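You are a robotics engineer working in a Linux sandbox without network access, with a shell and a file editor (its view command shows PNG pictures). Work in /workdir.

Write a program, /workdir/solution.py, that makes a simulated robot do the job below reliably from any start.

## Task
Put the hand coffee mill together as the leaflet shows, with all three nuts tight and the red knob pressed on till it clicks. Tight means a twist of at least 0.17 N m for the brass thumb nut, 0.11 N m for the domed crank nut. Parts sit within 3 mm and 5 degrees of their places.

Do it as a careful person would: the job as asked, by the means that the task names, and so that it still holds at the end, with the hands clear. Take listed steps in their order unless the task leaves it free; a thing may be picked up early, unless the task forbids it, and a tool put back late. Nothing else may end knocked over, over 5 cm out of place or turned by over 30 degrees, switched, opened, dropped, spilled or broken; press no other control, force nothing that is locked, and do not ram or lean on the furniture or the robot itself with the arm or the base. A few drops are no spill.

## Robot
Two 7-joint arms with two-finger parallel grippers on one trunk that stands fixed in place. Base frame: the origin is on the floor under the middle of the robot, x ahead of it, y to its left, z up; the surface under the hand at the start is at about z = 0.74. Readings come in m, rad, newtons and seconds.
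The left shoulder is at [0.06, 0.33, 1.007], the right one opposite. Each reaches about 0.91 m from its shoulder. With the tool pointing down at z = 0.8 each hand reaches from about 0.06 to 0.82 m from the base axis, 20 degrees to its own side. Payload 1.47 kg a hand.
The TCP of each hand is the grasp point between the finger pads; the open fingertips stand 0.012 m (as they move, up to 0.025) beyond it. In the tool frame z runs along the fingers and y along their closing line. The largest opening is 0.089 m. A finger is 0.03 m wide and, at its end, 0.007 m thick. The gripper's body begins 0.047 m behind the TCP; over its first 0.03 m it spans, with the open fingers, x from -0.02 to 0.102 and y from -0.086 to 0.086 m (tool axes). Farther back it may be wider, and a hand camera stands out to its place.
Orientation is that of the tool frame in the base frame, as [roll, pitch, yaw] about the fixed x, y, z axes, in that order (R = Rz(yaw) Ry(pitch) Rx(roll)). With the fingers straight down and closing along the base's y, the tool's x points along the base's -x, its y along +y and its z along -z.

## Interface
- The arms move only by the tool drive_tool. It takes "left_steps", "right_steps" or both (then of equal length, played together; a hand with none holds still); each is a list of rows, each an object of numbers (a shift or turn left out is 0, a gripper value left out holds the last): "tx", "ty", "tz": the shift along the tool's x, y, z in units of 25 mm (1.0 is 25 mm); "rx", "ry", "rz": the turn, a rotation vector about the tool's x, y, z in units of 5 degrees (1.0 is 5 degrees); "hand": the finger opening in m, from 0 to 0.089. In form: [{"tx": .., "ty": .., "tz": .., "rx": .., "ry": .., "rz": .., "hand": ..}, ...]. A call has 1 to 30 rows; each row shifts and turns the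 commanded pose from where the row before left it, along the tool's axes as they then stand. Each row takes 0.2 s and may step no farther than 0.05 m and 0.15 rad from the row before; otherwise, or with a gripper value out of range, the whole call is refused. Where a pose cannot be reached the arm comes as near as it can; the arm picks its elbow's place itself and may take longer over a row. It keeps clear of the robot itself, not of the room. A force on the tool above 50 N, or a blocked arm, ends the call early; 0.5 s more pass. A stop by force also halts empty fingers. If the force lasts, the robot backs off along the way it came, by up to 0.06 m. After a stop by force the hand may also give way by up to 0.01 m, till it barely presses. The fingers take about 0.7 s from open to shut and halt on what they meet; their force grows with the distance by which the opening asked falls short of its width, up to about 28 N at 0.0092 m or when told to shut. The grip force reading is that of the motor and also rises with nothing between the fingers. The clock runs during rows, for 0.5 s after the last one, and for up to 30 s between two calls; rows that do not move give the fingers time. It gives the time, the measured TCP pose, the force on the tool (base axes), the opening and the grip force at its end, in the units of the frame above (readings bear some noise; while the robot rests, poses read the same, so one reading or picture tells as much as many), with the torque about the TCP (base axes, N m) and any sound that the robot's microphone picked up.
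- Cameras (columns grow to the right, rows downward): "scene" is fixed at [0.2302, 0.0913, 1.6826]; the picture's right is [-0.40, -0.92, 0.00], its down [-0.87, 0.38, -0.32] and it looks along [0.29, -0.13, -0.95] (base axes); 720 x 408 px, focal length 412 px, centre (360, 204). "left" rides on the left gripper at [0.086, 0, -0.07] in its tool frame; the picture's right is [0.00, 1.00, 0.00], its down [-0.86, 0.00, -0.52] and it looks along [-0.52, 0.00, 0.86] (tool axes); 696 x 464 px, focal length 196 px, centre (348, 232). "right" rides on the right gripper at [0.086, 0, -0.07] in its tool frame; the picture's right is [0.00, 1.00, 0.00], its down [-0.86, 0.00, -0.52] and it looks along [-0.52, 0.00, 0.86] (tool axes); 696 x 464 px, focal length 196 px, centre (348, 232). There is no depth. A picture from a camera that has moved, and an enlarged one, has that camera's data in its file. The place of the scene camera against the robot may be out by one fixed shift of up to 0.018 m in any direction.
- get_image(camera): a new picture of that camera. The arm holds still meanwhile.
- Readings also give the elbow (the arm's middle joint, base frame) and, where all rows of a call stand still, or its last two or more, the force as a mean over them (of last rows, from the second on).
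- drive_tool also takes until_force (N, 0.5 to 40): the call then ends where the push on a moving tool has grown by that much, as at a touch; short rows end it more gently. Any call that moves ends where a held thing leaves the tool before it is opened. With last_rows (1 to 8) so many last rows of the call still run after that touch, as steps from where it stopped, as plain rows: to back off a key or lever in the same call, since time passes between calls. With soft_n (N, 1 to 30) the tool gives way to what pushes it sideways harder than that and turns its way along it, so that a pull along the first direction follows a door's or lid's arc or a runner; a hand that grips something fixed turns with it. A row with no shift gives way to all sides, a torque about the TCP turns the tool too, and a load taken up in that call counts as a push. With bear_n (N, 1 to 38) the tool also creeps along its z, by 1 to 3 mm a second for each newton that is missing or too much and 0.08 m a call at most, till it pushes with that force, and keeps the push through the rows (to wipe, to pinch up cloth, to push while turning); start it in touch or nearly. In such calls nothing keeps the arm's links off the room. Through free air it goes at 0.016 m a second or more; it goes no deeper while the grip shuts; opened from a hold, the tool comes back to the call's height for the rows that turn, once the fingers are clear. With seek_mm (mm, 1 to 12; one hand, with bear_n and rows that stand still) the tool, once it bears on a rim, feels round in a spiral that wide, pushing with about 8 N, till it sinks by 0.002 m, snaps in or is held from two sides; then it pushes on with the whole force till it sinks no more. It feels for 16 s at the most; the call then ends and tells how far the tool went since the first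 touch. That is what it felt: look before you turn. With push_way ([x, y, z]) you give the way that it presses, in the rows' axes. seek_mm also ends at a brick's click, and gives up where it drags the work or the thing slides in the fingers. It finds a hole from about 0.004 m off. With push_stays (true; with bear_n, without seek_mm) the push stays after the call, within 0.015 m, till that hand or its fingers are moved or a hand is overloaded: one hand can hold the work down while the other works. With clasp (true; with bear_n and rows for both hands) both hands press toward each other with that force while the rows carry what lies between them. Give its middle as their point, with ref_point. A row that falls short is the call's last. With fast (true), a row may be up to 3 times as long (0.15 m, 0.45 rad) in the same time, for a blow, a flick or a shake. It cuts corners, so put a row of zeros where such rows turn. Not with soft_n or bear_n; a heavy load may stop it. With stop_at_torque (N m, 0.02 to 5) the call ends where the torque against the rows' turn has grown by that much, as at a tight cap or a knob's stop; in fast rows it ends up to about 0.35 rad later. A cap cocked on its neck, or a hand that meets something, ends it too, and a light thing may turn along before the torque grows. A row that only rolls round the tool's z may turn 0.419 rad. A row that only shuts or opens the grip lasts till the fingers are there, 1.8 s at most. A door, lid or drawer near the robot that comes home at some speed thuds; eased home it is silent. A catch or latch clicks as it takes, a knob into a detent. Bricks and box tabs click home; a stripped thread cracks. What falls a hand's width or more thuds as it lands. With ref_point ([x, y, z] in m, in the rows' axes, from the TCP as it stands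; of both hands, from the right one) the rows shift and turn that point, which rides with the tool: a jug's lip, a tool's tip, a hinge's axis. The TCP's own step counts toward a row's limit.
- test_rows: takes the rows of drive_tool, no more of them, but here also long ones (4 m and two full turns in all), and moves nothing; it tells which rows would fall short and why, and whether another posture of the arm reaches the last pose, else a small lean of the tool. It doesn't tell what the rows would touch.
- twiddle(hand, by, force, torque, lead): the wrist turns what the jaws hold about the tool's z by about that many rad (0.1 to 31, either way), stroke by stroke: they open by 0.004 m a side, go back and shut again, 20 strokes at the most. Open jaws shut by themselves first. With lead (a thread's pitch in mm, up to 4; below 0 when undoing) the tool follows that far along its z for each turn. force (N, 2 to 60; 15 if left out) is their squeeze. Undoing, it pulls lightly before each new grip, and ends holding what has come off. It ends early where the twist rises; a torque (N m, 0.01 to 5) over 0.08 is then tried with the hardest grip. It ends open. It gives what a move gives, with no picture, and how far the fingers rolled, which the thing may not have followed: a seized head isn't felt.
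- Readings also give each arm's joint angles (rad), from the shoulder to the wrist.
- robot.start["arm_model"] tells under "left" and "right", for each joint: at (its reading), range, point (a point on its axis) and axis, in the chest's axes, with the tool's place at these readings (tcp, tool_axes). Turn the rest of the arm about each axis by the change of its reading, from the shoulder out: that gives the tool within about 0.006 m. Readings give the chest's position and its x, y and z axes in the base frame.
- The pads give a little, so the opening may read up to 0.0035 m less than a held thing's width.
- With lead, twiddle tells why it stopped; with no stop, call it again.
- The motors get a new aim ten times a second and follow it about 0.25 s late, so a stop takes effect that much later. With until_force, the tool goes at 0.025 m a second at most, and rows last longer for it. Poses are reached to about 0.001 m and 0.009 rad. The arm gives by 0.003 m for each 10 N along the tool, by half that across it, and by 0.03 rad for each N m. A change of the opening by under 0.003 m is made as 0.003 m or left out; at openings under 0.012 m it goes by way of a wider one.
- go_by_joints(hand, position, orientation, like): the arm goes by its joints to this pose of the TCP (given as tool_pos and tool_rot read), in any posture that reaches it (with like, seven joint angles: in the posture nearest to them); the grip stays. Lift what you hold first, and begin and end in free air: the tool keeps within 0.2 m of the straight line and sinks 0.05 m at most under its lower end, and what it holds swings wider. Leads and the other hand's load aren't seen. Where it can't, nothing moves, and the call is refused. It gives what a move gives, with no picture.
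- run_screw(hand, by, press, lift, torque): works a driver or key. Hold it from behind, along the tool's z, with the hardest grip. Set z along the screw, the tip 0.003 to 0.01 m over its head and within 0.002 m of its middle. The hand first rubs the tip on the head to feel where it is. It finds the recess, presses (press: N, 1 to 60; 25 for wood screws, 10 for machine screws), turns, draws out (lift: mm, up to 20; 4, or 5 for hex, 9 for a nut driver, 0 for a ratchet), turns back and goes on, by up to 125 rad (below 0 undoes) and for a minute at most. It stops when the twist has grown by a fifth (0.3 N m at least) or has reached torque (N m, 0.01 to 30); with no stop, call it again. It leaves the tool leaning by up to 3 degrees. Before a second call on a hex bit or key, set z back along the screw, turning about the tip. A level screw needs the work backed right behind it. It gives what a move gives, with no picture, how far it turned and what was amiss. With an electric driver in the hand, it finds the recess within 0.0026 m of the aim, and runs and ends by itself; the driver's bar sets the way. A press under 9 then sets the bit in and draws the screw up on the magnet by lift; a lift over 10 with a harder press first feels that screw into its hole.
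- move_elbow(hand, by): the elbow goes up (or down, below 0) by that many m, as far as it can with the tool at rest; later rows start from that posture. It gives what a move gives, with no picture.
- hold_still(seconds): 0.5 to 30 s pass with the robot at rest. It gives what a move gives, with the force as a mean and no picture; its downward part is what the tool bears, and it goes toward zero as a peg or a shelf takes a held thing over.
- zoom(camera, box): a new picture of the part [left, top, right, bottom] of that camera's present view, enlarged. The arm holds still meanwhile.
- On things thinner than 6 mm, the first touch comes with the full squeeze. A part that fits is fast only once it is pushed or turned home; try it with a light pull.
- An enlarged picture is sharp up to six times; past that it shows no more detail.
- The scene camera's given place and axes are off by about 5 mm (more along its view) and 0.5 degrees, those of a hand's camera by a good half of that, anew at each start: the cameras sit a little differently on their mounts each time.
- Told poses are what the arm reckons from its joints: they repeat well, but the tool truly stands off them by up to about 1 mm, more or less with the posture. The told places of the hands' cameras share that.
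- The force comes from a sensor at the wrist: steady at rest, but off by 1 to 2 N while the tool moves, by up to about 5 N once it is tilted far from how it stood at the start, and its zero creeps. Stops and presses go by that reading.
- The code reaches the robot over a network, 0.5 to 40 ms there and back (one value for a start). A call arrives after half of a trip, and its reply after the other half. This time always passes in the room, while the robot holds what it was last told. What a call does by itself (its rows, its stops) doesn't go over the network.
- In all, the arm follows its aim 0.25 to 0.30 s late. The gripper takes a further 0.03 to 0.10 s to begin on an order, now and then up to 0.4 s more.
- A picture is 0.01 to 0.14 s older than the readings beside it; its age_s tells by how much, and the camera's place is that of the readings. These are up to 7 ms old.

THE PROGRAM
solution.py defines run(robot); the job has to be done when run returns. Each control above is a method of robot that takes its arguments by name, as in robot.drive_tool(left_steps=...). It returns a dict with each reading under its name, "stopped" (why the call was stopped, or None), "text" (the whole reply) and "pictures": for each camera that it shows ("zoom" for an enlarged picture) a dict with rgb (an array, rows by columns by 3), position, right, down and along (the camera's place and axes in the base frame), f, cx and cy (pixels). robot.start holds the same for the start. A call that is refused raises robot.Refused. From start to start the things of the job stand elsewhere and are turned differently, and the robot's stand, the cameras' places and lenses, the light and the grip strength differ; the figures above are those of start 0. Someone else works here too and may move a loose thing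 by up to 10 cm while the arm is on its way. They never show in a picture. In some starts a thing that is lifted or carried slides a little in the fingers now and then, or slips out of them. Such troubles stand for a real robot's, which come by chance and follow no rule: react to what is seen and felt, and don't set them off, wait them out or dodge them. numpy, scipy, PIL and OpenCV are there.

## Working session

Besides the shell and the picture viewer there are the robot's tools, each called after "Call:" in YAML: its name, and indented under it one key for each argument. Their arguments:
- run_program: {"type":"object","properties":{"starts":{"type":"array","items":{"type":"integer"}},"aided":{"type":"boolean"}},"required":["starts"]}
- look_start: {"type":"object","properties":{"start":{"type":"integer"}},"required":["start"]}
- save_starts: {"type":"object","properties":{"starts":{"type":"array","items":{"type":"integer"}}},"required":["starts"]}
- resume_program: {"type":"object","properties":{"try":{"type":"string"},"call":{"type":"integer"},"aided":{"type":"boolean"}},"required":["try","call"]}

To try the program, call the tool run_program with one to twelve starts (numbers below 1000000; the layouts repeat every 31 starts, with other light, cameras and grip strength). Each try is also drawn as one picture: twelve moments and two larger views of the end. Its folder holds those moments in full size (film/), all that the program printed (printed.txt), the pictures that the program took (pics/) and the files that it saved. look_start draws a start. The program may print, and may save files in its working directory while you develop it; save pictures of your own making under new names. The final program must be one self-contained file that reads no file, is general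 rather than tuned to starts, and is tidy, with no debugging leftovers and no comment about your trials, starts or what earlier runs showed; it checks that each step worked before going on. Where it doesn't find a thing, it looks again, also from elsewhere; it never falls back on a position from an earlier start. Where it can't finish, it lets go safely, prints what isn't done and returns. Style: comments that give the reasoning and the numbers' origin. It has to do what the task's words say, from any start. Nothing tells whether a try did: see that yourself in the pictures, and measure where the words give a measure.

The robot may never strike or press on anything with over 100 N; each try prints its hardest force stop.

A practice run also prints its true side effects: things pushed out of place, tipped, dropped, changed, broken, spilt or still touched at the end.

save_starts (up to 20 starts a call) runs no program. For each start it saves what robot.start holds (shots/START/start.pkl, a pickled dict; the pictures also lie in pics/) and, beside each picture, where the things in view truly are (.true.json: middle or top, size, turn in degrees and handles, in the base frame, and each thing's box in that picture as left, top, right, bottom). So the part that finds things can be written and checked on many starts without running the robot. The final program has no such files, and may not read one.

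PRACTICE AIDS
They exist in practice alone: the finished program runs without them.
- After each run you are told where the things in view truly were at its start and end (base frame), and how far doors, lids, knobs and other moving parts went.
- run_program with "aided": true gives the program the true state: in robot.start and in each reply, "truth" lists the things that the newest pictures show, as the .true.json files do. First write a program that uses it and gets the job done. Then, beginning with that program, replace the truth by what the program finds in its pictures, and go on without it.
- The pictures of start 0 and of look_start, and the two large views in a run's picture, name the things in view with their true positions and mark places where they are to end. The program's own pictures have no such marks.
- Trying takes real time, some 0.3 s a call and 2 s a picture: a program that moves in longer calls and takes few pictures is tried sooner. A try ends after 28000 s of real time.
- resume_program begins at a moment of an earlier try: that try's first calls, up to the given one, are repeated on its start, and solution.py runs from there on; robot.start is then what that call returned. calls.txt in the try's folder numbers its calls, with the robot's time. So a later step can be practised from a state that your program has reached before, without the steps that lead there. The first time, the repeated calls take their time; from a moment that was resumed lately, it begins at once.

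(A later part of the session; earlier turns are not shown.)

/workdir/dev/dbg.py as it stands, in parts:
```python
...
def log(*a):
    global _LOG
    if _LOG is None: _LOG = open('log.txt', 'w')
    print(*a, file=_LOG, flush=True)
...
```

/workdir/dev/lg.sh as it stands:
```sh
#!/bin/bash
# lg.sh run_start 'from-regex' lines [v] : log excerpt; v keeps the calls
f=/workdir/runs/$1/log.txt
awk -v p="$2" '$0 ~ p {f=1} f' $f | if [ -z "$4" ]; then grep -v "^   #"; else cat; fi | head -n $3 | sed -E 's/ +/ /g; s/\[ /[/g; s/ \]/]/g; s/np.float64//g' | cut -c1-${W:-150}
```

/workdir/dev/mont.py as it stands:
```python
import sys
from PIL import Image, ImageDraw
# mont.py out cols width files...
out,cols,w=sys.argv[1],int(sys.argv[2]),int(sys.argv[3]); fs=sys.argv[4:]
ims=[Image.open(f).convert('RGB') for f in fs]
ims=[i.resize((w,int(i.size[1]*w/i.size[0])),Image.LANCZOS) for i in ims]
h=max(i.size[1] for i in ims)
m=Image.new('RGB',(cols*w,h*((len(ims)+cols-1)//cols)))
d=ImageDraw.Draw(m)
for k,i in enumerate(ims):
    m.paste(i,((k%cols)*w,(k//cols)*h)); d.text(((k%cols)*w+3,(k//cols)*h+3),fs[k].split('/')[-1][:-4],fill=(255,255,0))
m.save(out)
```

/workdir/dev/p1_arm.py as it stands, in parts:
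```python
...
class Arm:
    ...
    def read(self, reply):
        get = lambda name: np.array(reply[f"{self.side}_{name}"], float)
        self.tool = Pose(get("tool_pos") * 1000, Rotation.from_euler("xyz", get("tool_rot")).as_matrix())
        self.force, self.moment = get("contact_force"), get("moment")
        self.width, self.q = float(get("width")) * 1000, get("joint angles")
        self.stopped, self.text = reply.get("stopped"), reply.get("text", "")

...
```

```bash
cd /workdir; grep -E '^(==|TROUBLE|plan|inspect|drag|hand over|CRASH|search|look|gauge)' runs/053_start21/log.txt | cut -c1-150 | head -150
```

```text
== find the mill and its parts call 0 clock 0 real 0 cpu 1
== lead the drawer into its slot call 39 clock 69.0 real 197 cpu 37
plan thumb nut 3.6 ('left', 24.2, 30, -75)
look thumb nut [ 509.68 -141.83  740.  ] [ 0.04 -1.39  0.  ] 0.0 sup 0.84 colour 0.87 [0.84 0.83 0.82]
look thumb nut [ 509.53 -141.77  740.  ] [-0.16  0.07 -0.  ] 0.0 sup 0.83 colour 0.81 [0.83 0.84]
gauge thumb nut [ 0.1  0.  -0. ] [ 0. -0.  0.] sup [0.83 0.89 0.73 0.88] 
plan drawer 7.1 ('left', 65, 30, -103)
look drawer [727.62  63.15 740.  ] [-1.08 -0.07  0.  ] 0.1 sup 0.72 colour 0.94 [0.72 0.71 0.72]
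look drawer [727.88  63.13 740.  ] [ 0.26 -0.02 -0.  ] 0.1 sup 0.68 colour 0.93 [0.68 0.68]
gauge drawer [-0.59  0.05 -0.79] [-0.   -1.27  1.38] sup [0.8  0.8  0.69 0.49] 
gauge drawer [ 0.17 -0.05 -0.13] [ 0.   -0.82 -0.54] sup [0.87 0.86 0.84 0.63] 
== push the drawer home call 77 clock 140.2 real 359 cpu 46
== put the ring burr in call 83 clock 151.1 real 377 cpu 46
plan ring burr 7.6 ('right', 44, 30, 158)
look ring burr [ 412.62 -311.49  740.  ] [-2.53  1.27  0.  ] 0.0 sup 0.79 colour 0.93 [0.79 0.79 0.78]
look ring burr [ 412.64 -311.57  740.  ] [ 0.02 -0.08  0.  ] 0.0 sup 0.76 colour 0.93 [0.76 0.78]
TROUBLE put the ring burr in the ring burr slipped out of the fingers 
search ring burr 0.63 [ 419. -305.  752.] 0.55 [ 682. -565.  762.] 0.55 [ 420. -305.  752.] 0.51 [ 615. -544.  762.]
inspect ring burr [ 418.73 -305.65  752.  ] tilt 0 sup 0.53 colour 0.94
== put the ring burr in call 111 clock 200.3 real 490 cpu 75
plan ring burr 7.6 ('right', 44, 30, 158)
look ring burr [ 416.19 -303.54  740.  ] [-2.54  2.11  0.  ] 0.0 sup 0.79 colour 0.92 [0.79 0.78 0.79]
look ring burr [ 416.59 -303.95  740.  ] [ 0.4  -0.41  0.  ] -0.0 sup 0.77 colour 0.94 [0.77 0.77]
gauge ring burr [ 0.59  0.11 -0.56] [ 0. -0.  0.] sup [0.77 0.78 0.81 0.72] 
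gauge ring burr [ 0.79 -0.04 -0.88] [ -0.   -34.29   0.  ] sup [0.62 0.65 0.69 0.72] SLID
== stand the spindle in call 154 clock 285.6 real 645 cpu 80
plan spindle 3.9 ('right', 12, 30, -45)
look spindle [ 708.49 -383.2   752.  ] [-0.38 -0.34  0.  ] 0.0 sup 0.40 colour 0.80 [0.4  0.4  0.47]
look spindle [ 709.59 -384.13  752.  ] [ 1.1  -0.94  0.  ] -0.0 sup 0.60 colour 0.63 [0.6 0.6]
gauge spindle [-0.2  -0.02 -0.99] [-0.    9.66  0.  ] sup [0.43 0.4  0.52 0.44] 
TROUBLE stand the spindle in the right arm did not get to [ 630. -125.  943.] 
TROUBLE stand the spindle in the spindle slipped out of the fingers 
search spindle 0.26 [641. -65. 752.] 0.26 [628. -65. 752.] 0.24 [ 582. -147.  752.] 0.24 [503. 254. 804.]
inspect spindle [422.56  92.54 804.  ] tilt 0 sup 0.15 colour 0.77
search spindle 0.30 [332.  15. 752.] 0.30 [341. -37. 804.] 0.28 [336. -13. 752.] 0.26 [567. 290. 804.]
search spindle 0.33 [546.  56. 804.] 0.28 [639. -64. 752.] 0.26 [712. -62. 752.] 0.24 [668. -63. 752.]
search spindle 0.33 [335.  -4. 752.] 0.29 [343. -52. 804.] 0.26 [339. -19. 752.] 0.25 [336.  20. 752.]
search spindle 0.41 [ 709. -383.  816.] 0.38 [448. -69. 804.] 0.32 [ 732. -176.  837.] 0.30 [723. 128. 804.]
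search spindle 0.40 [699. 304. 804.] 0.35 [802.  26. 752.] 0.32 [ 799. -138.  752.] 0.30 [ 801. -100.  752.]
search spindle 0.42 [ 710. -382.  816.] 0.36 [797.  28. 752.] 0.35 [797.  14. 752.] 0.32 [800. -53. 752.]
search spindle 0.36 [ 665. -221.  752.] 0.34 [ 673. -545.  752.] 0.31 [ 686. -570.  752.] 0.25 [ 580. -154.  752.]
search spindle 0.47 [ 709. -383.  816.] 0.34 [ 713. -214.  752.] 0.32 [ 701. -383.  816.] 0.29 [ 784. -403.  804.]
search spindle 0.56 [ 710. -383.  816.] 0.35 [ 717. -385.  816.] 0.34 [ 719. -213.  752.] 0.28 [ 778. -398.  804.]
inspect spindle [ 710.72 -382.44  804.  ] tilt 0 sup 0.28 colour 0.30
inspect spindle [698.01 300.72 810.89] tilt 0 sup 0.38 colour 0.98
inspect spindle [439.61 -65.44 804.  ] tilt 0 sup 0.19 colour 0.01
inspect spindle [ 657.49 -236.03  751.56] tilt 95 sup 0.39 colour 0.27
inspect spindle [803.54  28.9  752.67] tilt 92 sup 0.28 colour 0.73
inspect spindle [804.17  28.25 751.56] tilt 95 sup 0.25 colour 0.92
inspect spindle [ 664.03 -549.55  804.  ] tilt 0 sup 0.24 colour 0.51
inspect spindle [ 722.12 -203.83  751.56] tilt 95 sup 0.37 colour 0.91
inspect spindle [333.25  -2.91 804.  ] tilt 0 sup 0.28 colour 0.77
inspect spindle [547.31  55.42 804.  ] tilt 0 sup 0.32 colour 0.93
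== stand the spindle in call 284 clock 601.0 real 1267 cpu 242
plan spindle inf None
plan spindle inf None
plan spindle inf None
drag spindle [-35.36 -35.36   0.  ] [703.   300.72 904.57]
search spindle 0.40 [702. 300. 804.] 0.32 [796. 278. 752.] 0.31 [797. 288. 752.] 0.30 [729. 151. 804.]
inspect spindle [703.   301.37 825.32] tilt 0 sup 0.31 colour 0.97
inspect spindle [654.57 263.61 804.  ] tilt 0 sup 0.18 colour 0.82
search spindle 0.32 [821. 281. 804.] 0.31 [802.  26. 752.] 0.31 [ 745. -126.  752.] 0.31 [825. 220. 804.]
search spindle 0.33 [547.  53. 804.] 0.28 [498.  69. 752.] 0.27 [704. 304. 804.] 0.27 [715. -62. 752.]
search spindle 0.29 [341. -37. 804.] 0.29 [332.  15. 752.] 0.26 [336.  26. 752.] 0.26 [337.  -8. 752.]
search spindle 0.42 [ 710. -383.  816.] 0.36 [798.  27. 752.] 0.33 [802. -54. 752.] 0.32 [798. -64. 752.]
search spindle 0.40 [ 709. -383.  816.] 0.37 [447. -69. 804.] 0.33 [723. 128. 804.] 0.31 [ 732. -176.  837.]
search spindle 0.33 [335.  -5. 752.] 0.28 [342. -51. 804.] 0.27 [336.  16. 752.] 0.25 [338. -18. 752.]
search spindle 0.57 [ 710. -383.  816.] 0.36 [ 719. -210.  752.] 0.32 [ 717. -388.  816.] 0.27 [ 779. -397.  804.]
inspect spindle [ 710.47 -382.51  804.  ] tilt 0 sup 0.25 colour 0.30
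search spindle 0.47 [ 709. -384.  816.] 0.37 [ 712. -211.  752.] 0.33 [ 701. -383.  816.] 0.27 [ 639. -217.  752.]
search spindle 0.33 [ 674. -544.  752.] 0.32 [ 665. -221.  752.] 0.25 [ 619. -528.  804.] 0.24 [ 648. -546.  804.]
inspect spindle [441.65 -64.52 804.  ] tilt 0 sup 0.26 colour 0.02
inspect spindle [ 721.81 -203.95  751.56] tilt 95 sup 0.35 colour 0.92
inspect spindle [802.26  27.09 751.56] tilt 95 sup 0.24 colour 0.95
inspect spindle [734.91 141.32 804.  ] tilt 0 sup 0.19 colour 0.82
inspect spindle [802.14 -53.84 751.56] tilt 95 sup 0.28 colour 0.81
inspect spindle [547.41  54.52 804.  ] tilt 0 sup 0.22 colour 0.94
inspect spindle [ 662.59 -552.4   804.  ] tilt 0 sup 0.29 colour 0.49
inspect spindle [334.55  -4.67 804.  ] tilt 0 sup 0.32 colour 0.76
inspect spindle [812.   265.37 751.56] tilt 95 sup 0.32 colour 0.99
plan spindle inf None
plan spindle inf None
plan spindle inf None
plan spindle inf None
plan spindle inf None
plan spindle inf None
plan spindle inf None
drag spindle [-46.19 -19.13   0.  ] [ 775.   -213.47  798.81]
search spindle 0.42 [ 721. -204.  752.] 0.39 [797.   9. 752.] 0.38 [ 654. -207.  837.] 0.37 [ 798. -260.  752.]
inspect spindle [ 722.27 -204.01  751.56] tilt 95 sup 0.40 colour 0.92
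inspect spindle [ 673.08 -215.94  778.68] tilt 96 sup 0.35 colour 0.88
search spindle 0.38 [ 710. -382.  816.] 0.35 [ 798. -154.  752.] 0.32 [ 750. -147.  752.] 0.30 [ 750. -124.  752.]
search spindle 0.58 [ 710. -383.  816.] 0.35 [ 719. -212.  752.] 0.33 [ 716. -388.  816.] 0.29 [ 778. -398.  804.]
inspect spindle [ 709.52 -382.71  804.  ] tilt 0 sup 0.31 colour 0.31
search spindle 0.44 [ 709. -383.  816.] 0.41 [448. -69. 804.] 0.33 [ 731. -176.  837.] 0.32 [ 588. -149.  752.]
search spindle 0.47 [ 709. -383.  816.] 0.36 [ 711. -213.  752.] 0.34 [ 701. -383.  816.] 0.29 [ 637. -217.  752.]
search spindle 0.31 [342. -51. 804.] 0.30 [340. -17. 752.] 0.29 [337.  -5. 752.] 0.25 [ 576. -161.  752.]
search spindle 0.36 [801. -59. 752.] 0.35 [798.   3. 752.] 0.35 [ 798. -136.  752.] 0.33 [ 798. -128.  752.]
search spindle 0.33 [ 671. -545.  752.] 0.32 [ 664. -223.  752.] 0.28 [ 620. -523.  752.] 0.24 [ 583. -154.  752.]
search spindle 0.34 [546.  55. 804.] 0.31 [504. 143. 804.] 0.29 [713. -64. 752.] 0.26 [668. -65. 752.]
search spindle 0.27 [336.  26. 752.] 0.25 [ 579. -118.  752.] 0.24 [334.  12. 752.] 0.24 [543.  53. 804.]
inspect spindle [441.47 -64.54 804.  ] tilt 0 sup 0.26 colour 0.03
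inspect spindle [804.17   4.96 751.56] tilt 95 sup 0.30 colour 0.97
inspect spindle [ 646.54 -206.05  828.9 ] tilt 88 sup 0.33 colour 0.98
inspect spindle [ 808.89 -269.55  804.  ] tilt 0 sup 0.31 colour 0.91
inspect spindle [ 695.27 -203.24  825.33] tilt 95 sup 0.36 colour 0.93
inspect spindle [ 697.44 -203.57  751.56] tilt 95 sup 0.37 colour 0.83
inspect spindle [799.58 -54.6  751.56] tilt 95 sup 0.24 colour 0.96
inspect spindle [ 721.58 -204.44  751.56] tilt 95 sup 0.34 colour 0.93
inspect spindle [ 814.03 -142.18  804.  ] tilt 0 sup 0.31 colour 0.40
plan spindle inf None
plan spindle inf None
plan spindle inf None
plan spindle inf None
plan spindle inf None
plan spindle inf None
plan spindle inf None
drag spindle [-46.19 -19.13   0.  ] [ 775.46 -213.86  798.81]
search spindle 0.46 [ 648. -205.  752.] 0.39 [ 698. -204.  752.] 0.38 [ 655. -208.  837.] 0.38 [ 703. -207.  837.]
inspect spindle [ 657.56 -202.55  751.56] tilt 95 sup 0.40 colour 0.78
inspect spindle [ 672.18 -215.37  780.73] tilt 97 sup 0.34 colour 0.87
search spindle 0.35 [ 709. -383.  816.] 0.32 [800.  26. 752.] 0.32 [799. -60. 752.] 0.27 [ 653. -202.  837.]
search spindle 0.58 [ 710. -383.  816.] 0.37 [ 800. -515.  752.] 0.36 [ 719. -214.  752.] 0.36 [ 708. -389.  816.]
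inspect spindle [ 710.17 -382.3   804.  ] tilt 0 sup 0.26 colour 0.31
search spindle 0.42 [ 710. -383.  816.] 0.41 [448. -69. 804.] 0.34 [ 731. -176.  837.] 0.28 [ 731. -155.  837.]
search spindle 0.48 [ 709. -383.  816.] 0.36 [ 713. -213.  752.] 0.32 [ 701. -382.  816.] 0.31 [ 689. -217.  752.]
search spindle 0.34 [342. -50. 804.] 0.33 [336.   2. 752.] 0.29 [339. -17. 752.] 0.25 [ 578. -185.  752.]
search spindle 0.38 [ 798. -134.  752.] 0.36 [798.   4. 752.] 0.33 [801. -63. 752.] 0.33 [787.  42. 752.]
search spindle 0.34 [ 663. -223.  752.] 0.33 [ 687. -572.  752.] 0.32 [ 618. -514.  752.] 0.31 [ 619. -522.  752.]
search spindle 0.33 [545.  56. 804.] 0.30 [501. 141. 804.] 0.28 [715. -63. 752.] 0.25 [723. 139. 804.]
search spindle 0.27 [336.  27. 752.] 0.25 [543.  53. 804.] 0.21 [311. -56. 752.] 0.20 [486. 144. 804.]
inspect spindle [442.17 -64.18 804.  ] tilt 0 sup 0.24 colour 0.03
inspect spindle [ 696.57 -203.56  751.56] tilt 95 sup 0.35 colour 0.78
inspect spindle [ 665.29 -215.22  832.41] tilt 95 sup 0.32 colour 0.85
inspect spindle [ 718.76 -205.49  829.63] tilt 93 sup 0.34 colour 0.96
inspect spindle [ 784.09 -117.62  751.56] tilt 95 sup 0.32 colour 0.98
inspect spindle [ 801.34 -523.33  751.56] tilt 95 sup 0.27 colour 0.95
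inspect spindle [ 808.93 -270.53  804.  ] tilt 0 sup 0.29 colour 0.91
inspect spindle [ 720.98 -204.09  751.9 ] tilt 95 sup 0.42 colour 0.93
inspect spindle [804.67   5.29 751.56] tilt 95 sup 0.27 colour 0.97
plan spindle inf None
plan spindle inf None
plan spindle inf None
plan spindle inf None
plan spindle inf None
plan spindle inf None
plan spindle inf None
drag spindle [-46.19 -19.13   0.  ] [ 774.14 -213.07  799.46]
search spindle 0.46 [ 646. -204.  752.] 0.41 [ 670. -204.  752.] 0.38 [ 698. -204.  752.] 0.37 [ 710. -383.  816.]
inspect spindle [ 645.42 -202.56  751.56] tilt 95 sup 0.40 colour 0.85
```

```bash
cd /workdir; cat dev/p1_arm.py; cat dev/t12.py | head -60
```

```text
"""Puts the hand coffee mill together in the order of its leaflet.

Lengths are in mm and angles in rad, in the base frame, unless a comment says otherwise.
The sizes of parts and hand were measured on enlarged, rectified camera pictures.
"""
from itertools import product

import cv2
import numpy as np
from scipy.optimize import least_squares, linear_sum_assignment
from scipy.spatial.transform import Rotation

deg = np.radians
BENCH = 740.0                      # height of the bench top
UP = np.array([0.0, 0.0, 1.0])


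class Trouble(Exception):
    """A step did not go as planned; the text says how."""


# ---------------------------------------------------------------- geometry

def spin(vector):
    """The rotation matrix of a rotation vector."""
    return Rotation.from_rotvec(vector).as_matrix()


def spin_of(matrix):
    """The rotation vector of a rotation matrix."""
    return Rotation.from_matrix(matrix).as_rotvec()


def yawed(angle):
    return spin(UP * angle)


def heading(angle):
    return np.array([np.cos(angle), np.sin(angle), 0.0])


def wrap(angle, period=2 * np.pi):
    return (angle + period / 2) % period - period / 2


def unit(v):
    return v / np.maximum(np.linalg.norm(v, axis=-1, keepdims=True), 1e-9)


class Pose:
    """A place and an orientation; a @ b is b carried along with a."""

    def __init__(self, p, R=None):
        self.p = np.array(p, float)
        self.R = np.eye(3) if R is None else np.array(R, float)

    def __matmul__(self, other):
        return Pose(self.p + self.R @ other.p, self.R @ other.R)

    def __add__(self, shift):
        return Pose(self.p + shift, self.R)

    def __sub__(self, shift):
        return Pose(self.p - shift, self.R)

    def inverse(self):
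        return Pose(-self.R.T @ self.p, self.R.T)

    def outward(self, points):
        return np.asarray(points) @ self.R.T + self.p

    def inward(self, points):
        return (points - self.p) @ self.R

    def turned(self, vector, about):
        R = spin(vector)
        return Pose(about + R @ (self.p - about), R @ self.R)

    @property
    def yaw(self):
        return np.arctan2(self.R[1, 0], self.R[0, 0])

    @property
    def tilt(self):
        return np.arccos(np.clip(self.R[2, 2], -1, 1))


def between(a, b, share):
    return Pose(a.p + share * (b.p - a.p), spin(share * spin_of(b.R @ a.R.T)) @ a.R)


def attitude(azimuth, lean):
    """Tool axes with the fingers leaning from straight down toward `azimuth`.

    The camera is on the upper side, so a lean lifts it clear of the work, and the
    closing line stays level, so upright parts are gripped squarely at any lean.
    """
    return yawed(azimuth) @ spin([0, -lean, 0]) @ np.diag([1.0, -1.0, -1.0])


# ---------------------------------------------------------------- the arms

CAMERA_PITCH = deg(31.13)          # the hand camera looks this far back toward the fingers
CAMERA = Pose([86, 0, -70], np.array([[0, 1, 0],
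                                      [-np.cos(CAMERA_PITCH), 0, -np.sin(CAMERA_PITCH)],
                                      [-np.sin(CAMERA_PITCH), 0, np.cos(CAMERA_PITCH)]]).T)
WIDE_OPEN = 88.7
ROW_TURN = 0.13                    # a little under the most that a row may turn


def tip_reach(width):
    """How far the fingertips stand beyond the TCP: they swing on links 54.7 mm long."""
    return 25 - 54.7 + np.sqrt(54.7 ** 2 - (width / 2 - 9.1) ** 2)


def fingertip(point, bearing, lean):
    """The pose of the leaning tool that has the lower edge of its shut fingertips at the point."""
    R = attitude(bearing, lean)
    return Pose(point - R @ [-14.5, 0, tip_reach(0) + 1], R)


class Arm:
    """One arm: its latest readings, its kinematics and its plain moves."""

    def __init__(self, robot, side, start):
        self.robot, self.side = robot, side
        self.sign = 1 if side == "left" else -1
        self.camera = CAMERA       # in the tool frame, until it is calibrated
        self.wood = None           # the tint that the mill's lid has in this camera
        self.load = self.grasp = self.held = None      # the part in the fingers, their grasp, its pose in the tool frame
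        self.first_width = None    # the opening when they took it
        self.read(start)
        self.aim, self.idle_force = self.tool, self.force
        model, chest = start["arm_model"][side], np.array(start["chest position"])
        self.q0 = np.array(model["at"])
        self.limits = np.array(model["range"])
        self.points = (np.array(model["point"]) + chest) * 1000
        self.axes = unit(np.array(model["axis"]))
        self.tool0 = Pose((np.array(model["tcp"]) + chest) * 1000, self.tool.R)

    def read(self, reply):
        get = lambda name: np.array(reply[f"{self.side}_{name}"], float)
        self.tool = Pose(get("tool_pos") * 1000, Rotation.from_euler("xyz", get("tool_rot")).as_matrix())
        self.force, self.moment = get("contact_force"), get("moment")
        self.width, self.q = float(get("width")) * 1000, get("joint angles")
        self.stopped, self.text = reply.get("stopped"), reply.get("text", "")

    def forward(self, q):
        """Tool places, tool axes, joint points and joint axes for rows of joint angles."""
        R, t = np.tile(np.eye(3), (len(q), 1, 1)), np.zeros((len(q), 3))
        points, axes = [], []
        for point, axis, angle in zip(self.points, self.axes, (q - self.q0).T):
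            points.append(R @ point + t)
            axes.append(R @ axis)
            R = R @ spin(axis * angle[:, None])
            t = points[-1] - R @ point
        return R @ self.tool0.p + t, R @ self.tool0.R, np.stack(points, 1), np.stack(axes, 1)

    def solve(self, poses, q, rounds=40):
        """Joint angles for the poses, by damped least squares from the rows of q.

        The spare freedom keeps the elbow upright (third joint near zero). Also gives how
        well each posture serves: 0 if it misses its pose or is close to a joint's end, to full
        stretch or to the trunk, else the Jacobian's smallest singular value.
        """
        p, R = np.array([a.p for a in poses]), np.array([a.R for a in poses])
        q = np.array(q, float)
        for i in range(rounds + 1):
            p1, R1, points, axes = self.forward(q)
            error = np.c_[(p - p1) / 1000, 0.3 * spin_of(R @ R1.transpose(0, 2, 1))]
            J = np.concatenate([np.cross(axes, p1[:, None] - points) / 1000, 0.3 * axes], 2)
            JJ = J.transpose(0, 2, 1) @ J
            if i == rounds:
                break
            late = i >= rounds - 6
            inverse = J @ np.linalg.inv(JJ + (1e-5 if late else 3e-4) * np.eye(6))
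            bias = np.zeros_like(q)
            bias[:, 2] = 0 if late else -0.3 * q[:, 2]
            step = bias + np.einsum("nij,nj->ni", inverse, error - np.einsum("nij,ni->nj", J, bias))
            step *= np.minimum(1, 0.5 / np.maximum(np.abs(step).max(1, keepdims=True), 1e-9))
            q = np.clip(q + step, self.limits[:, 0], self.limits[:, 1])
        room = np.minimum(q - self.limits[:, 0], self.limits[:, 1] - q).min(1)
        good = (np.linalg.norm(error, axis=1) < 5e-4) & (room > 0.12) & (q[:, 3] > 0.6) & (np.abs(q[:, 2]) < 1)
        return q, good * (p[:, 0] > 200) * np.sqrt(np.linalg.eigvalsh(JJ)[:, 0].clip(0))

    def postures(self, poses):
        """The best joint angles for each pose, tried from several postures of the wrist."""
        wrists = [(0, 0.8, 0), (0, 0.8, 2.3), (0, 0.8, -2.3), (1.2, 0.8, -1.2), (-1.2, 0.8, 1.2), (0, -0.7, 0)]
        seeds = []
        for pose in poses:
            x, y, _ = pose.p - 200 * pose.R[:, 2] - self.points[0]
            seeds += [(-self.sign * np.arctan2(y, x), 0.3, 0, 1.8, *wrist) for wrist in wrists]
        q, merit = self.solve([pose for pose in poses for _ in wrists], seeds)
        rank = np.where(merit > 0, merit - 0.012 * np.abs(q[:, 4]) - 0.003 * np.abs(q[:, 6]), -1)
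        best = rank.reshape(len(poses), -1).argmax(1) + len(wrists) * np.arange(len(poses))
        return q[best], merit[best]

    def drive(self, poses, hand=None, **options):
        """Leads the tool through the poses, one row each (units: 25 mm and 5 degrees)."""
        rows = []
        for last, pose in zip([self.aim] + poses, poses):
            step = last.inverse() @ pose
            values = np.r_[step.p / 25, spin_of(step.R) / deg(5)].round(6)
            rows.append(dict(zip(("tx", "ty", "tz", "rx", "ry", "rz"), map(float, values))))
        if hand is not None:
            rows[0]["hand"] = min(hand, WIDE_OPEN) / 1000
        self.read(self.robot.drive_tool(**{self.side + "_steps": rows}, **options))
        # Rows count from the commanded pose. A stop leaves that on the rows' way, as far as the tool got.
        if {"bear_n", "soft_n"} & set(options) or "is now the measured one" in self.text:
            self.aim = self.tool
        elif self.stopped:
            way = [between(a, b, k) for a, b in zip([self.aim] + poses, poses) for k in np.linspace(0, 1, 21)]
            self.aim = min(way, key=lambda pose: np.linalg.norm(np.r_[pose.p - self.tool.p, 60 * (pose.R - self.tool.R).ravel()]))
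        else:
            self.aim = poses[-1]
        # Some calls shift it unseen. The joints follow to 0.5 mm and 6 mrad, and give under a
        # push; any larger gap is taken to be such a shift.
        give = max(np.linalg.norm(self.force - self.idle_force) - 1.2, 0)
        shift, turn = self.tool.p - self.aim.p, spin_of(self.tool.R @ self.aim.R.T)
        shift -= shift.clip(-0.5 - give, 0.5 + give)
        turn -= turn.clip(-0.006 - 0.003 * give, 0.006 + 0.003 * give)
        self.aim = self.aim.turned(turn, self.aim.p) + shift
        self.check_load()

    def check_load(self):
        if self.load and (self.width < 4 or "left the tool" in (self.stopped or "")):
            part, self.load = self.load, None
            part.pose, part.lost = self.tool @ self.held, True
            raise Trouble(f"the {part.kind.name} slipped out of the fingers")

    def follow(self, poses, **options):
        """Drives any number of rows; a stop ends them, and so does a row that falls short."""
        for i in range(0, len(poses), 30):
            self.drive(poses[i:i + 30], **options)
            if self.stopped or np.linalg.norm(self.aim.p - poses[i:i + 30][-1].p) > 9:
                break

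    def move(self, goal, step=35.0, **options):
        """Goes straight to the goal in rows of at most `step`."""
        gap = self.aim.inverse() @ goal
        n = int(max(np.linalg.norm(gap.p) / step - 1e-6, np.linalg.norm(spin_of(gap.R)) / ROW_TURN)) + 1
        self.follow([between(self.aim, goal, k / n) for k in range(1, n + 1)], **options)

    def swing(self, goal, q):
        """Goes to the goal by turning all joints evenly to `q`, which keeps them off their ends.

        go_by_joints does just that, unless the curve is wide or sinks (then it is taken in halves) or
        the hand ends level. That last stretch is driven as rows; the elbow sags in them and is raised again.
        """
        angles = np.linspace(self.q, q, 41)
        p, R, _, _ = self.forward(angles)
        steep = R[:, 2, 2] < -0.25
        wide = np.linalg.norm(p - np.linspace(p[0], p[-1], 41), axis=1).max() > 180 or p[:, 2].min() < p[[0, -1], 2].min() - 40
        k = 20 * wide if steep[-1] else max(np.flatnonzero(steep), default=0) - 1
        if k > 4:
            self.swing(Pose(p[k], R[k]), angles[k])
            return self.swing(goal, q)
        by_rows = not steep[-1]
        if steep[-1]:
            try:
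                self.read(self.robot.go_by_joints(hand=self.side, position=(goal.p / 1000).tolist(), like=q.tolist(),
                                                  orientation=Rotation.from_matrix(goal.R).as_euler("xyz").tolist()))
                self.aim = self.tool if self.stopped else goal
                log("BAD POSTURE", q, self.q) if np.abs(q - self.q)[[1, 3, 5]].max() > 0.2 and not self.stopped else 0  # DEV
                self.check_load()
            except self.robot.Refused as e:
                log("REFUSED", e)  # DEV
                by_rows = True
        if by_rows:
            shifts = np.linalg.norm(np.diff(p, axis=0), axis=1) / 24
            turns = np.linalg.norm(spin_of(R[1:] @ R[:-1].transpose(0, 2, 1)), axis=1) / ROW_TURN
            p, R, _, _ = self.forward(np.linspace(self.q, q, int(40 * max(*shifts, *turns)) + 2))
            self.follow([*map(Pose, p[1:-1], R[1:-1]), goal])
            if not self.stopped and abs(self.q[2] - q[2]) > 0.15:
                self.read(self.robot.move_elbow(hand=self.side, by=0.2))
        self.idle_force = self.force
        if self.stopped or np.linalg.norm(self.tool.p - goal.p) > 5:
            raise Trouble(f"the {self.side} arm did not get to {goal.p.round()}")

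    def grip(self, width):
        self.drive([self.aim], hand=width)

    def picture(self, box):
        return View(self.robot.zoom(camera=self.side, box=box)["pictures"]["zoom"], self)

    def look(self, centre, radius):
        """An enlarged picture that holds a ball of this radius round `centre`."""
        x, y, z = (self.tool @ self.camera).inward(np.asarray(centre, float))
        half = int(np.clip(196 * radius * (x * x + y * y + z * z) / max(z, 20) ** 3, 39, 232))
        u = int(np.clip(348 + 196 * x / z, 1.5 * half, 696 - 1.5 * half))
        v = int(np.clip(232 + 196 * y / z, half, 464 - half))
        return self.picture([max(0, u - 3 * half // 2), v - half, min(696, u + 3 * half // 2), v + half])
# offline dry run of fetch for fallen parts
from off import *
import off, lay, traceback
off.log=lambda *a:None
def swing(a,goal,q): a.tool=a.aim=goal; a.q=q
def drive(a,poses,hand=None,**o):
    q,m=a.solve([poses[-1]],[a.q]); a.tool=a.aim=poses[-1]; a.q=q[0]; a.stopped=None
    if hand is not None: a.width=hand
Arm.swing=swing; Arm.drive=drive
class Dry(Job):
    def examine(s,arm,part,pose,reaches,swap): return None,pose,1
    def gauge(s,arm): pass
    def close_on(s,part,arm,grasp):
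        arm.width=arm.first_width=grasp.width; part.lost,arm.load,arm.grasp,arm.held=False,part,grasp,arm.tool.inverse()@part.pose
    def pick(s,part,arm,grasp,hold,planned,q):
        s.travel(arm,planned@hold+HOVER*UP,q); arm.move(planned@hold); part.pose=planned; s.close_on(part,arm,grasp); arm.move(arm.aim+HOVER*UP); s.tr.append(f'pick:{part.kind.name[:4]}{grasp.width:.0f}'); return arm
    def search_all(s):
        for p in s.parts:
            if p.lost:
                t=p.pose.tilt; R=p.pose.R
                if t<0.6 or s.top: R=yawed(p.pose.yaw)
                elif t<2.2 and p.kind.folds>2: R=spin(unit(np.cross(UP,R[:,2]))*(np.pi/2-t))@R
                s.top=False; p.pose=p.kind.resting(R)+p.middle*[1,1,0]; p.lost=False; rest_on(s,p)
    def topple(s,p): s.top=Job.topple(s,p); s.tr.append("topple%d"%s.top); return s.top
    def drag(s,p): s.tr.append('drag'); Job.drag(s,p)
    def hand_over(s,g): s.tr.append('HAND'); return Job.hand_over(s,g)
def rest_on(job,p):
    for dz in (0,PLATE,LID):
        q=p.pose+dz*UP
        if min(x.distance(q.outward(p.kind.skin)+0.6*UP).min() for x in job.things(p))>0.3: p.pose=q; return True
    return False
seats={drawer:(Pose([-87,0,13]),np.array([-74,0,5.]))}
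for k,x,y,z,w,d in [(ring,0,0,73,0,13),(spindle,0,0,56,0,41),(hopper,0,0,85,-45,99),(thumb_nut,-49.4,49.4,96.5,0,7),(bush,0,0,126,0,58),(cover,0,0,135,0,49),(collar,0,0,149,0,35),(crank,0,0,159.5,-50,25),(domed_nut,0,0,179,0,6),(knob,0,-80,169.5,0,26)]:
    seats[k]=(Pose([x,y,z],yawed(deg(w))),(d+9)*UP)
def case(seed,names):
    rng=np.random.default_rng(seed); s=[0,1,2,3,4,6,7,8][seed%8]
    T=lay.things(s); job=Dry(Fake(s)); job.mill=job.room=Pose([*lay.boxpos(T),BENCH]); job.parts=[true_part(t) for t in T if t['name'] in NAMES]
    job.parts.append(Part(rest,job.part(spindle).pose-12*UP)); job.tr=[]; job.top=False
    kind=[k for k in seats if k.name[:4]==names[seed%len(names)]][0]
    for k,(seat,_) in seats.items():
        if k is kind: break
        for n,p in enumerate([p for p in job.parts if p.kind is k]): job.settle(p,Pose([-63,0,11.5]) if k is drawer else Pose(seat.p*[1-2*n,1-2*n,1],yawed(deg(-90)) if k is crank else seat.R))
    p=job.part(kind); st=[x for x in kind.stances if not 0.1<abs(x.R[2,2])<0.97 and not 0.1<x.tilt<1]
    for a in job.arms: job.park(a)
    while True:
        x=st[rng.integers(len(st))]; p.pose=Pose(job.mill.p*[1,1,0]+[rng.uniform(-220,90),rng.uniform(-170,170),0],yawed(rng.uniform(0,7)))@x
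        if rest_on(job,p) and (p.pose.outward(kind.skin)[:,2].min()<BENCH+5 or job.over_mill(p.middle+0.8*(p.middle-job.mill.p)*0)): break
    where=job.mill.inward(p.middle).round(); tilt=np.degrees(p.pose.tilt); t0=time.time()
    try: job.fetch(p,kind.alike(job.mill@seats[kind][0]),seats[kind][1]); r='ok'
    except Trouble as e: r='FAIL '+str(e)
    except Exception: r='CRASH '+traceback.format_exc()[-400:]
    print(seed,kind.name[:6],where,'tilt %.0f'%tilt,' '.join(job.tr),r,'%.0fs'%(time.time()-t0),flush=True); return job
if __name__=='__main__':
    for seed in range(int(sys.argv[1]),int(sys.argv[2])): case(seed,sys.argv[3].split(','))
```

```bash
cd /workdir; W=260 dev/lg.sh 053_start21 '^== stand the spindle' 28 v; grep -n 'go_by' runs/053_start22/calls.txt | sed -n 1,40p | cut -c1-260 | tail -22; grep '#65' runs/053_start22/log.txt
```

```text
== stand the spindle in call 154 clock 285.6 real 645 cpu 80
plan spindle 3.9 ('right', 12, 30, -45)
 #155 t289.0 r go_by 0 p[686.9 -372.9 949.7] F[-0.2, -0.1, -0.1] M[-0.01, -0.02, 0.02] w54.0
 #156 t290.7 r go_by 0 p[700.4 -375.4 901.3] F[-0.4, 0.0, 0.0] M[-0.02, -0.04, 0.03] w54.0
 #157 t291.9 r drive 1 p[700.4 -375.1 900.5] F[-0.7, 0.2, 0.2] M[-0.02, -0.08, 0.05] w22.0
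look spindle [708.49 -383.2 752.] [-0.38 -0.34 0.] 0.0 sup 0.40 colour 0.80 [0.4 0.4 0.47]
 #159 t293.0 r drive 1 p[700.9 -375.3 891.2] F[-0.2, 0.1, -0.3] M[-0.04, -0.03, 0.03] w22.0
 #160 t295.8 r drive 11 {'until_force': 6} p[700.7 -375.7 839.9] F[-0.5, -0.1, 0.2] M[0.01, -0.04, 0.05] w22.0
look spindle [709.59 -384.13 752.] [1.1 -0.94 0.] -0.0 sup 0.60 colour 0.63 [0.6 0.6]
 #162 t297.0 r drive 1 p[700.8 -375.7 840.] F[-0.3, 0.0, 0.3] M[0.0, -0.04, 0.05] w12.0
 #163 t298.7 r drive 5 p[700.7 -375.5 899.9] F[-0.5, -0.2, -2.4] M[0.02, -0.06, 0.05] w12.0
gauge spindle [-0.2 -0.02 -0.99] [-0. 9.66 0.] sup [0.43 0.4 0.52 0.44] 
 #165 t301.5 r go_by 0 p[615.3 -130.1 993.] F[-0.4, -0.5, -2.0] M[0.05, -0.03, 0.07] w12.0
 #166 t302.4 r go_by 0 p[631.2 -125.2 951.5] F[-2.3, -1.7, 8.8] M[-0.19, -0.09, 0.01] w12.0
TROUBLE stand the spindle in the right arm did not get to [630. -125. 943.] 
 #167 t305.4 r drive 12 {'until_force': 10} p[629.8 -125.5 1002.8] F[-0.7, -0.3, -2.8] M[0.02, -0.12, 0.05] w12.0
 #168 t309.9 r go_by 0 p[421. 92.9 890.] F[-0.3, 0.1, 0.1] M[0.01, -0.06, -0.03] w0.0 stopped (right hand): the held thing left the tool; the commanded pose is now the measured one
TROUBLE stand the spindle in the spindle slipped out of the fingers 
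 #169 t312.9 r drive 12 {'until_force': 10} p[420. 92.9 951.] F[-0.8, -0.1, 0.0] M[0.04, -0.1, -0.06] w0.0
 #170 t316.9 r go_by 0 p[520.2 -35.7 1046.1] F[-0.3, -0.2, -0.4] M[0.0, -0.06, 0.03] w0.0
mill? [669.19 -135.25 740.] 0.1 match 0.67 sup 0.63
 #173 t319.9 r go_by 0 p[374.4 99.6 965.8] F[-0.4, -0.1, 0.1] M[-0.01, -0.05, 0.03] w0.0
 #174 t321.3 r drive 1 p[374.3 99.4 965.6] F[-0.2, -0.2, 0.0] M[0.0, -0.04, 0.03] w88.4
search spindle 0.26 [641. -65. 752.] 0.26 [628. -65. 752.] 0.24 [582. -147. 752.] 0.24 [503. 254. 804.]
 #176 t323.8 r go_by 0 p[374.3 99.4 965.6] F[-0.2, -0.2, 0.0] M[0.01, -0.04, 0.04] w88.4
 #178 t327.6 r go_by 0 p[309.9 -400.3 1069.6] F[-0.5, -0.2, -0.4] M[0.03, -0.1, 0.02] w88.4
 #179 t329.8 l go_by 0 p[288.9 221.1 966.1] F[1.0, -0.7, -0.6] M[0.09, 0.11, 0.04] w34.0
 #181 t331.5 l go_by 0 p[224.8 100. 965.9] F[1.5, -0.6, -0.3] M[0.09, 0.2, 0.04] w34.0
49:49 88.4 s go_by_joints
50:50 92.9 s go_by_joints
51:51 94.0 s go_by_joints
63:63 116.6 s go_by_joints
64:64 120.0 s go_by_joints
65:65 122.1 s go_by_joints
67:67 126.5 s go_by_joints
70:70 128.5 s go_by_joints
77:77 147.0 s go_by_joints
78:78 148.1 s go_by_joints
86:86 159.6 s go_by_joints
89:89 162.7 s go_by_joints
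92:92 169.3 s go_by_joints
93:93 170.7 s go_by_joints
95:95 172.1 s go_by_joints
96:96 173.5 s go_by_joints
98:98 175.7 s go_by_joints
99:99 179.2 s go_by_joints
100:100 180.3 s go_by_joints
102:102 203.3 s go_by_joints
103:103 205.8 s go_by_joints
104:104 207.6 s go_by_joints
   #65 t122.1 r go_by 0  p[ 492.1 -299.2  981.5] F[0.1, 0.0, 0.4] M[-0.01, 0.0, 0.01] w88.5 stops so far: 1, the hardest at 50 N stopped (right hand): the force on the tool passed its limit at 50 N (the readings are from after the stop); the commanded pose is now the measured one
   #650 t1286.4 r go_by 0  p[ 755.1 -189.4  873.3] F[-0.5, -0.3, 0.2] M[0.07, -0.05, 0.07] w88.5 stops so far: 1, the hardest at 50 N
   #652 t1289.9 r go_by 0  p[ 773.2 -359.  1003.6] F[0.2, -0.5, 0.2] M[0.11, 0.03, 0.08] w88.5 stops so far: 1, the hardest at 50 N
   #653 t1291.6 r go_by 0  p[ 787.7 -360.3  953.8] F[0.2, -0.2, 0.0] M[0.06, 0.04, 0.06] w88.5 stops so far: 1, the hardest at 50 N
   #655 t1294.0 r go_by 0  p[ 672.9 -344.5 1003.1] F[-0.1, -0.4, -0.1] M[0.11, -0.02, 0.03] w88.5 stops so far: 1, the hardest at 50 N
   #656 t1295.7 r go_by 0  p[ 687.4 -345.8  954.2] F[0.2, -0.3, 0.4] M[0.06, 0.04, 0.05] w88.5 stops so far: 1, the hardest at 50 N
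   #658 t1305.6 r go_by 0  p[ 654.9 -344.6 1063.6] F[0.3, -0.4, 0.1] M[0.1, 0.03, 0.06] w88.5 stops so far: 1, the hardest at 50 N
   #659 t1310.2 r go_by 0  p[ 743.2 -186.9  861.5] F[-0.1, -0.2, 0.0] M[0.05, -0.01, 0.07] w88.5 stops so far: 1, the hardest at 50 N
```

```bash
cd /workdir; grep -E '^(inspect|drag|plan|TROUBLE|==|look|gauge)' runs/053_start21/log.txt | sed -n '112,200p' | cut -c1-130; python3 - <<'EOF'
import re,glob
L=re.findall(r'^inspect (.*)$',open('runs/053_start21/log.txt').read(),re.M); fs=sorted(glob.glob('runs/053_start21/ov/*_insp.jpg')); print(len(L),len(fs))
for i,l in enumerate(L):
    if '-20' in l or '-23' in l or '-21' in l: print(l, [f[-12:-9] for f in fs[3*i:3*i+3]])
EOF
```

```text
inspect spindle [ 697.63 -204.6   751.56] tilt 95 sup 0.37 colour 0.82
inspect spindle [ 712.59 -203.36  824.3 ] tilt 90 sup 0.36 colour 0.93
inspect spindle [ 813.4  -136.24  804.  ] tilt 0 sup 0.34 colour 0.34
inspect spindle [ 809.41 -266.56  817.29] tilt 0 sup 0.36 colour 0.56
inspect spindle [ 722.32 -203.64  751.56] tilt 95 sup 0.38 colour 0.91
inspect spindle [804.23   5.17 751.56] tilt 95 sup 0.28 colour 0.96
inspect spindle [336.58 -44.99 804.63] tilt 3 sup 0.29 colour 0.75
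inspect spindle [495.14 155.02 804.  ] tilt 0 sup 0.22 colour 0.86
plan spindle inf None
plan spindle inf None
plan spindle inf None
plan spindle inf None
plan spindle inf None
plan spindle inf None
plan spindle inf None
drag spindle [-46.19 -19.13   0.  ] [ 581.23 -192.01  798.81]
inspect spindle [ 709.62 -382.56  804.  ] tilt 0 sup 0.28 colour 0.30
inspect spindle [ 598.81 -221.74  804.  ] tilt 0 sup 0.26 colour 0.84
inspect spindle [ 722.17 -204.29  751.56] tilt 95 sup 0.40 colour 0.93
inspect spindle [447.74  74.48 804.  ] tilt 0 sup 0.61 colour 0.98
plan spindle 3.7 ('left', 12, 30, -173)
look spindle [446.19  74.75 740.  ] [-1.55  0.28  0.  ] 0.0 sup 0.61 colour 0.76 [0.61 0.61 0.61]
look spindle [446.26  74.59 740.  ] [ 0.07 -0.16 -0.  ] 0.0 sup 0.67 colour 0.77 [0.67 0.66]
gauge spindle [-1.26  0.05 -0.66] [-0.   10.68  0.  ] sup [0.61 0.6  0.44 0.45] 
gauge spindle [ 0.07  0.05 -0.31] [ 0.    0.96 -0.  ] sup [0.6  0.6  0.45 0.47] 
== put the hopper on call 844 clock 2452.7 real 4375 cpu 1378
plan hopper 5.1 ('right', 59.6, 30, 105)
look hopper [ 636.71 -268.49  740.  ] [-2.45  1.73 -0.  ] -0.1 sup 0.79 colour 0.72 [0.79 0.8  0.81]
look hopper [ 636.56 -268.69  740.  ] [-0.14 -0.21  0.  ] -0.6 sup 0.75 colour 0.77 [0.75 0.77]
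gauge hopper [ 0.15 -0.    0.17] [ 0.   -0.   -6.77] sup [0.82 0.81 0.8  0.77] 
gauge hopper [0.01 0.02 0.01] [ 0.    0.   -3.84] sup [0.79 0.79 0.74 0.76] 
== tighten the first thumb nut call 864 clock 2492.9 real 4437 cpu 1384
plan thumb nut 4.0 ('left', 24.2, 30, -23)
look thumb nut [ 379.41 -120.41  740.  ] [ 0.26  0.32 -0.  ] -0.0 sup 0.81 colour 0.82 [0.81 0.85 0.85]
look thumb nut [ 379.47 -120.46  740.  ] [ 0.06 -0.04  0.  ] -0.0 sup 0.90 colour 0.82 [0.9  0.87]
gauge thumb nut [-0.7   0.1  -0.01] [-0. -0. -0.] sup [0.84 0.72 0.81 0.85] 
gauge thumb nut [ 0.09 -0.01 -0.14] [-0. -0. -0.] sup [0.82 0.85 0.75 0.84] 
== tighten the second thumb nut call 938 clock 2641.3 real 4766 cpu 1401
plan thumb nut 4.5 ('right', 24.2, 30, -135)
look thumb nut [ 460.39 -214.1   740.  ] [-2.68 -1.35  0.  ] 0.0 sup 0.80 colour 0.95 [0.8  0.79 0.81]
look thumb nut [ 460.59 -214.32  740.  ] [ 0.21 -0.22  0.  ] -0.0 sup 0.87 colour 0.96 [0.87 0.87]
gauge thumb nut [ 1.13 -0.01 -0.15] [-0. -0. -0.] sup [0.84 0.77 0.89 0.87] 
gauge thumb nut [ 0.23  0.02 -0.16] [-0. -0. -0.] sup [0.82 0.88 0.8  0.89] 
== put the bush on call 1021 clock 2798.4 real 5165 cpu 1415
plan bush 11.3 ('right', 24, 30, -15)
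look bush [ 783.39 -400.85  740.  ] [-0.32 -0.16 -0.  ] 0.0 sup 0.80 colour 0.95 [0.8 0.8 0.8]
look bush [ 783.46 -400.62  740.  ] [ 0.07  0.23 -0.  ] 0.0 sup 0.88 colour 0.60 [0.88 0.88]
gauge bush [1.28 0.02 1.14] [ 0.    7.99 -0.  ] sup [0.41 0.91 0.9  0.68] SLID
gauge bush [ 0.02 -0.02 -0.09] [ 0.  0. -0.] sup [0.88 0.88 0.89 0.88] 
== put the cover on call 1048 clock 2846.2 real 5286 cpu 1427
plan cover 4.8 ('left', 60, 30, 8)
look cover [547.51  54.08 740.  ] [ 0.46 -0.12 -0.  ] 0.0 sup 0.75 colour 0.83 [0.75 0.75 0.75]
look cover [547.56  53.98 740.  ] [ 0.05 -0.09 -0.  ] 0.0 sup 0.72 colour 0.87 [0.72 0.73]
gauge cover [-0.07  0.03 -0.72] [0. 0. 0.] sup [0.88 0.87 0.87 0.85] 
gauge cover [ 0.06  0.01 -0.05] [ 0. -0. -0.] sup [0.89 0.89 0.87 0.86] 
== put the collar on call 1067 clock 2885.3 real 5364 cpu 1439
plan collar 5.5 ('left', 31.6, 30, -60)
look collar [638.75 -12.49 740.  ] [-0.33 -0.17 -0.  ] 0.0 sup 0.69 colour 0.95 [0.69 0.69 0.68]
look collar [638.73 -12.73 740.  ] [-0.02 -0.23 -0.  ] 0.0 sup 0.66 colour 0.56 [0.66 0.67]
gauge collar [-0.28  0.02 -0.78] [ 0. -0. -0.] sup [0.65 0.66 0.63 0.63] 
gauge collar [ 0.09 -0.01 -0.44] [0. 0. 0.] sup [0.69 0.71 0.64 0.68] 
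== put the crank on call 1087 clock 2919.9 real 5440 cpu 1450
plan crank 6.5 ('left', 24.8, 30, 81)
look crank [337.9  -43.32 740.  ] [-0.86  0.56 -0.  ] -0.0 sup 0.72 colour 0.83 [0.72 0.73 0.71 0.23 0.39 0.35]
look crank [338.07 -43.19 740.  ] [ 0.18  0.12 -0.  ] 0.1 sup 0.65 colour 0.86 [0.65 0.65]
gauge crank [-0.15 -0.   -0.02] [-0.    0.   -4.54] sup [0.73 0.75 0.73 0.76] 
gauge crank [ 0.08 -0.1  -0.  ] [-0.    0.   -0.51] sup [0.75 0.76 0.71 0.67] 
== tighten the domed nut call 1109 clock 2962.9 real 5526 cpu 1468
plan domed nut 4.1 ('left', 24.2, 30, -82)
look domed nut [440.52 -65.05 740.  ] [-0.08 -1.15  0.  ] 0.0 sup 0.82 colour 0.84 [0.82 0.82 0.82]
look domed nut [440.58 -64.85 740.  ] [0.06 0.2  0.  ] 0.0 sup 0.81 colour 0.75 [0.81 0.81]
gauge domed nut [ 0.22  0.01 -0.12] [-0. -0.  0.] sup [0.81 0.64 0.84 0.85] 
gauge domed nut [-0.15  0.04  0.17] [-0. -0.  0.] sup [0.79 0.75 0.76 0.77] 
== press the knob on call 1217 clock 3190.3 real 6316 cpu 1495
plan knob inf None
plan knob 8.1 ('right', 28, 90, 7)
look knob [ 524.82 -285.77  753.28] [-0.75  1.19  0.  ] 1.8 sup 0.72 colour 0.91 [0.72 0.72 0.72 0.5  0.5  0.62]
look knob [ 524.84 -285.69  753.28] [0.02 0.08 0.  ] -0.1 sup 0.73 colour 0.63 [0.73 0.74]
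gauge knob [0.92 0.01 1.  ] [ 0.  0. -0.] sup [0.88 0.86 0.82 0.87] 
inspect knob [410.76  73.54 753.32] tilt 90 sup 0.70 colour 0.93
plan knob 4.3 ('left', 28, 80, -129)
look knob [421.34  88.75 753.28] [-1.31  0.4  -0.  ] -0.1 sup 0.82 colour 0.58 [0.82 0.82 0.81 0.27 0.31 0.51]
look knob [421.28  88.43 753.28] [-0.06 -0.33  0.  ] -0.1 sup 0.82 colour 0.27 [0.82 0.82]
gauge knob [-0.45 -0.02 -0.37] [ 0. -0.  0.] sup [0.86 0.87 0.73 0.87] 
gauge knob [-0.09  0.02 -0.19] [ 0.  0. -0.] sup [0.89 0.87 0.89 0.88] 
== turn the crank to its place call 1297 clock 3354.5 real 6661 cpu 1545
65 195
spindle [ 657.49 -236.03  751.56] tilt 95 sup 0.39 colour 0.27 ['065', '066', '067']
spindle [ 722.12 -203.83  751.56] tilt 95 sup 0.37 colour 0.91 ['077', '078', '079']
spindle [ 721.81 -203.95  751.56] tilt 95 sup 0.35 colour 0.92 ['108', '109', '110']
spindle [ 722.27 -204.01  751.56] tilt 95 sup 0.40 colour 0.92 ['133', '134', '135']
spindle [ 673.08 -215.94  778.68] tilt 96 sup 0.35 colour 0.88 ['136', '137', '138']
spindle [ 646.54 -206.05  828.9 ] tilt 88 sup 0.33 colour 0.98 ['157', '158', '159']
spindle [ 695.27 -203.24  825.33] tilt 95 sup 0.36 colour 0.93 ['163', '164', '165']
spindle [ 697.44 -203.57  751.56] tilt 95 sup 0.37 colour 0.83 ['166', '167', '168']
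spindle [ 721.58 -204.44  751.56] tilt 95 sup 0.34 colour 0.93 ['172', '173', '174']
spindle [ 657.56 -202.55  751.56] tilt 95 sup 0.40 colour 0.78 ['179', '180', '181']
spindle [ 672.18 -215.37  780.73] tilt 97 sup 0.34 colour 0.87 ['182', '183', '184']
spindle [ 696.57 -203.56  751.56] tilt 95 sup 0.35 colour 0.78 ['200', '201', '202']
spindle [ 665.29 -215.22  832.41] tilt 95 sup 0.32 colour 0.85 ['203', '204', '205']
spindle [ 718.76 -205.49  829.63] tilt 93 sup 0.34 colour 0.96 ['206', '207', '208']
spindle [ 720.98 -204.09  751.9 ] tilt 95 sup 0.42 colour 0.93 ['218', '219', '220']
spindle [ 645.42 -202.56  751.56] tilt 95 sup 0.40 colour 0.85 ['225', '226', '227']
spindle [ 658.12 -217.95  780.8 ] tilt 119 sup 0.47 colour 0.16 ['228', '229', '230']
spindle [ 662.82 -202.4   751.56] tilt 95 sup 0.40 colour 0.81 ['243', '244', '245']
spindle [ 697.63 -204.6   751.56] tilt 95 sup 0.37 colour 0.82 ['246', '247', '248']
spindle [ 712.59 -203.36  824.3 ] tilt 90 sup 0.36 colour 0.93 ['249', '250', '251']
spindle [ 722.32 -203.64  751.56] tilt 95 sup 0.38 colour 0.91 ['258', '259', '260']
spindle [ 722.17 -204.29  751.56] tilt 95 sup 0.40 colour 0.93 ['286', '287', '288']
```

```bash
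cd /workdir; ls runs/053_start21/ov | sed -n '60,135p' | grep jpg | tr '\n' ' '; python3 dev/mont.py /tmp/m.png 3 560 $(ls runs/053_start21/ov/*_search.jpg | sed -n '2,5p') $(ls runs/053_start21/ov/*_insp.jpg | sed -n '4,5p;193,195p')
```

```text
031_insp.jpg 032_look.jpg 033_look.jpg 034_held.jpg 035_held.jpg 036_mill.jpg 037_after.jpg 038_look.jpg 039_look.jpg 040_held.jpg 041_wide.jpg 042_mill.jpg 043_search.jpg 044_insp.jpg 045_insp.jpg 046_insp.jpg 047_search.jpg 048_search.jpg 049_search.jpg 050_search.jpg 051_search.jpg 052_search.jpg 053_search.jpg 054_search.jpg 055_search.jpg 056_insp.jpg 057_insp.jpg 058_insp.jpg 059_insp.jpg 060_insp.jpg 061_insp.jpg 062_insp.jpg 063_insp.jpg 064_insp.jpg 065_insp.jpg 066_insp.jpg 067_insp.jpg 068_insp.jpg 
```

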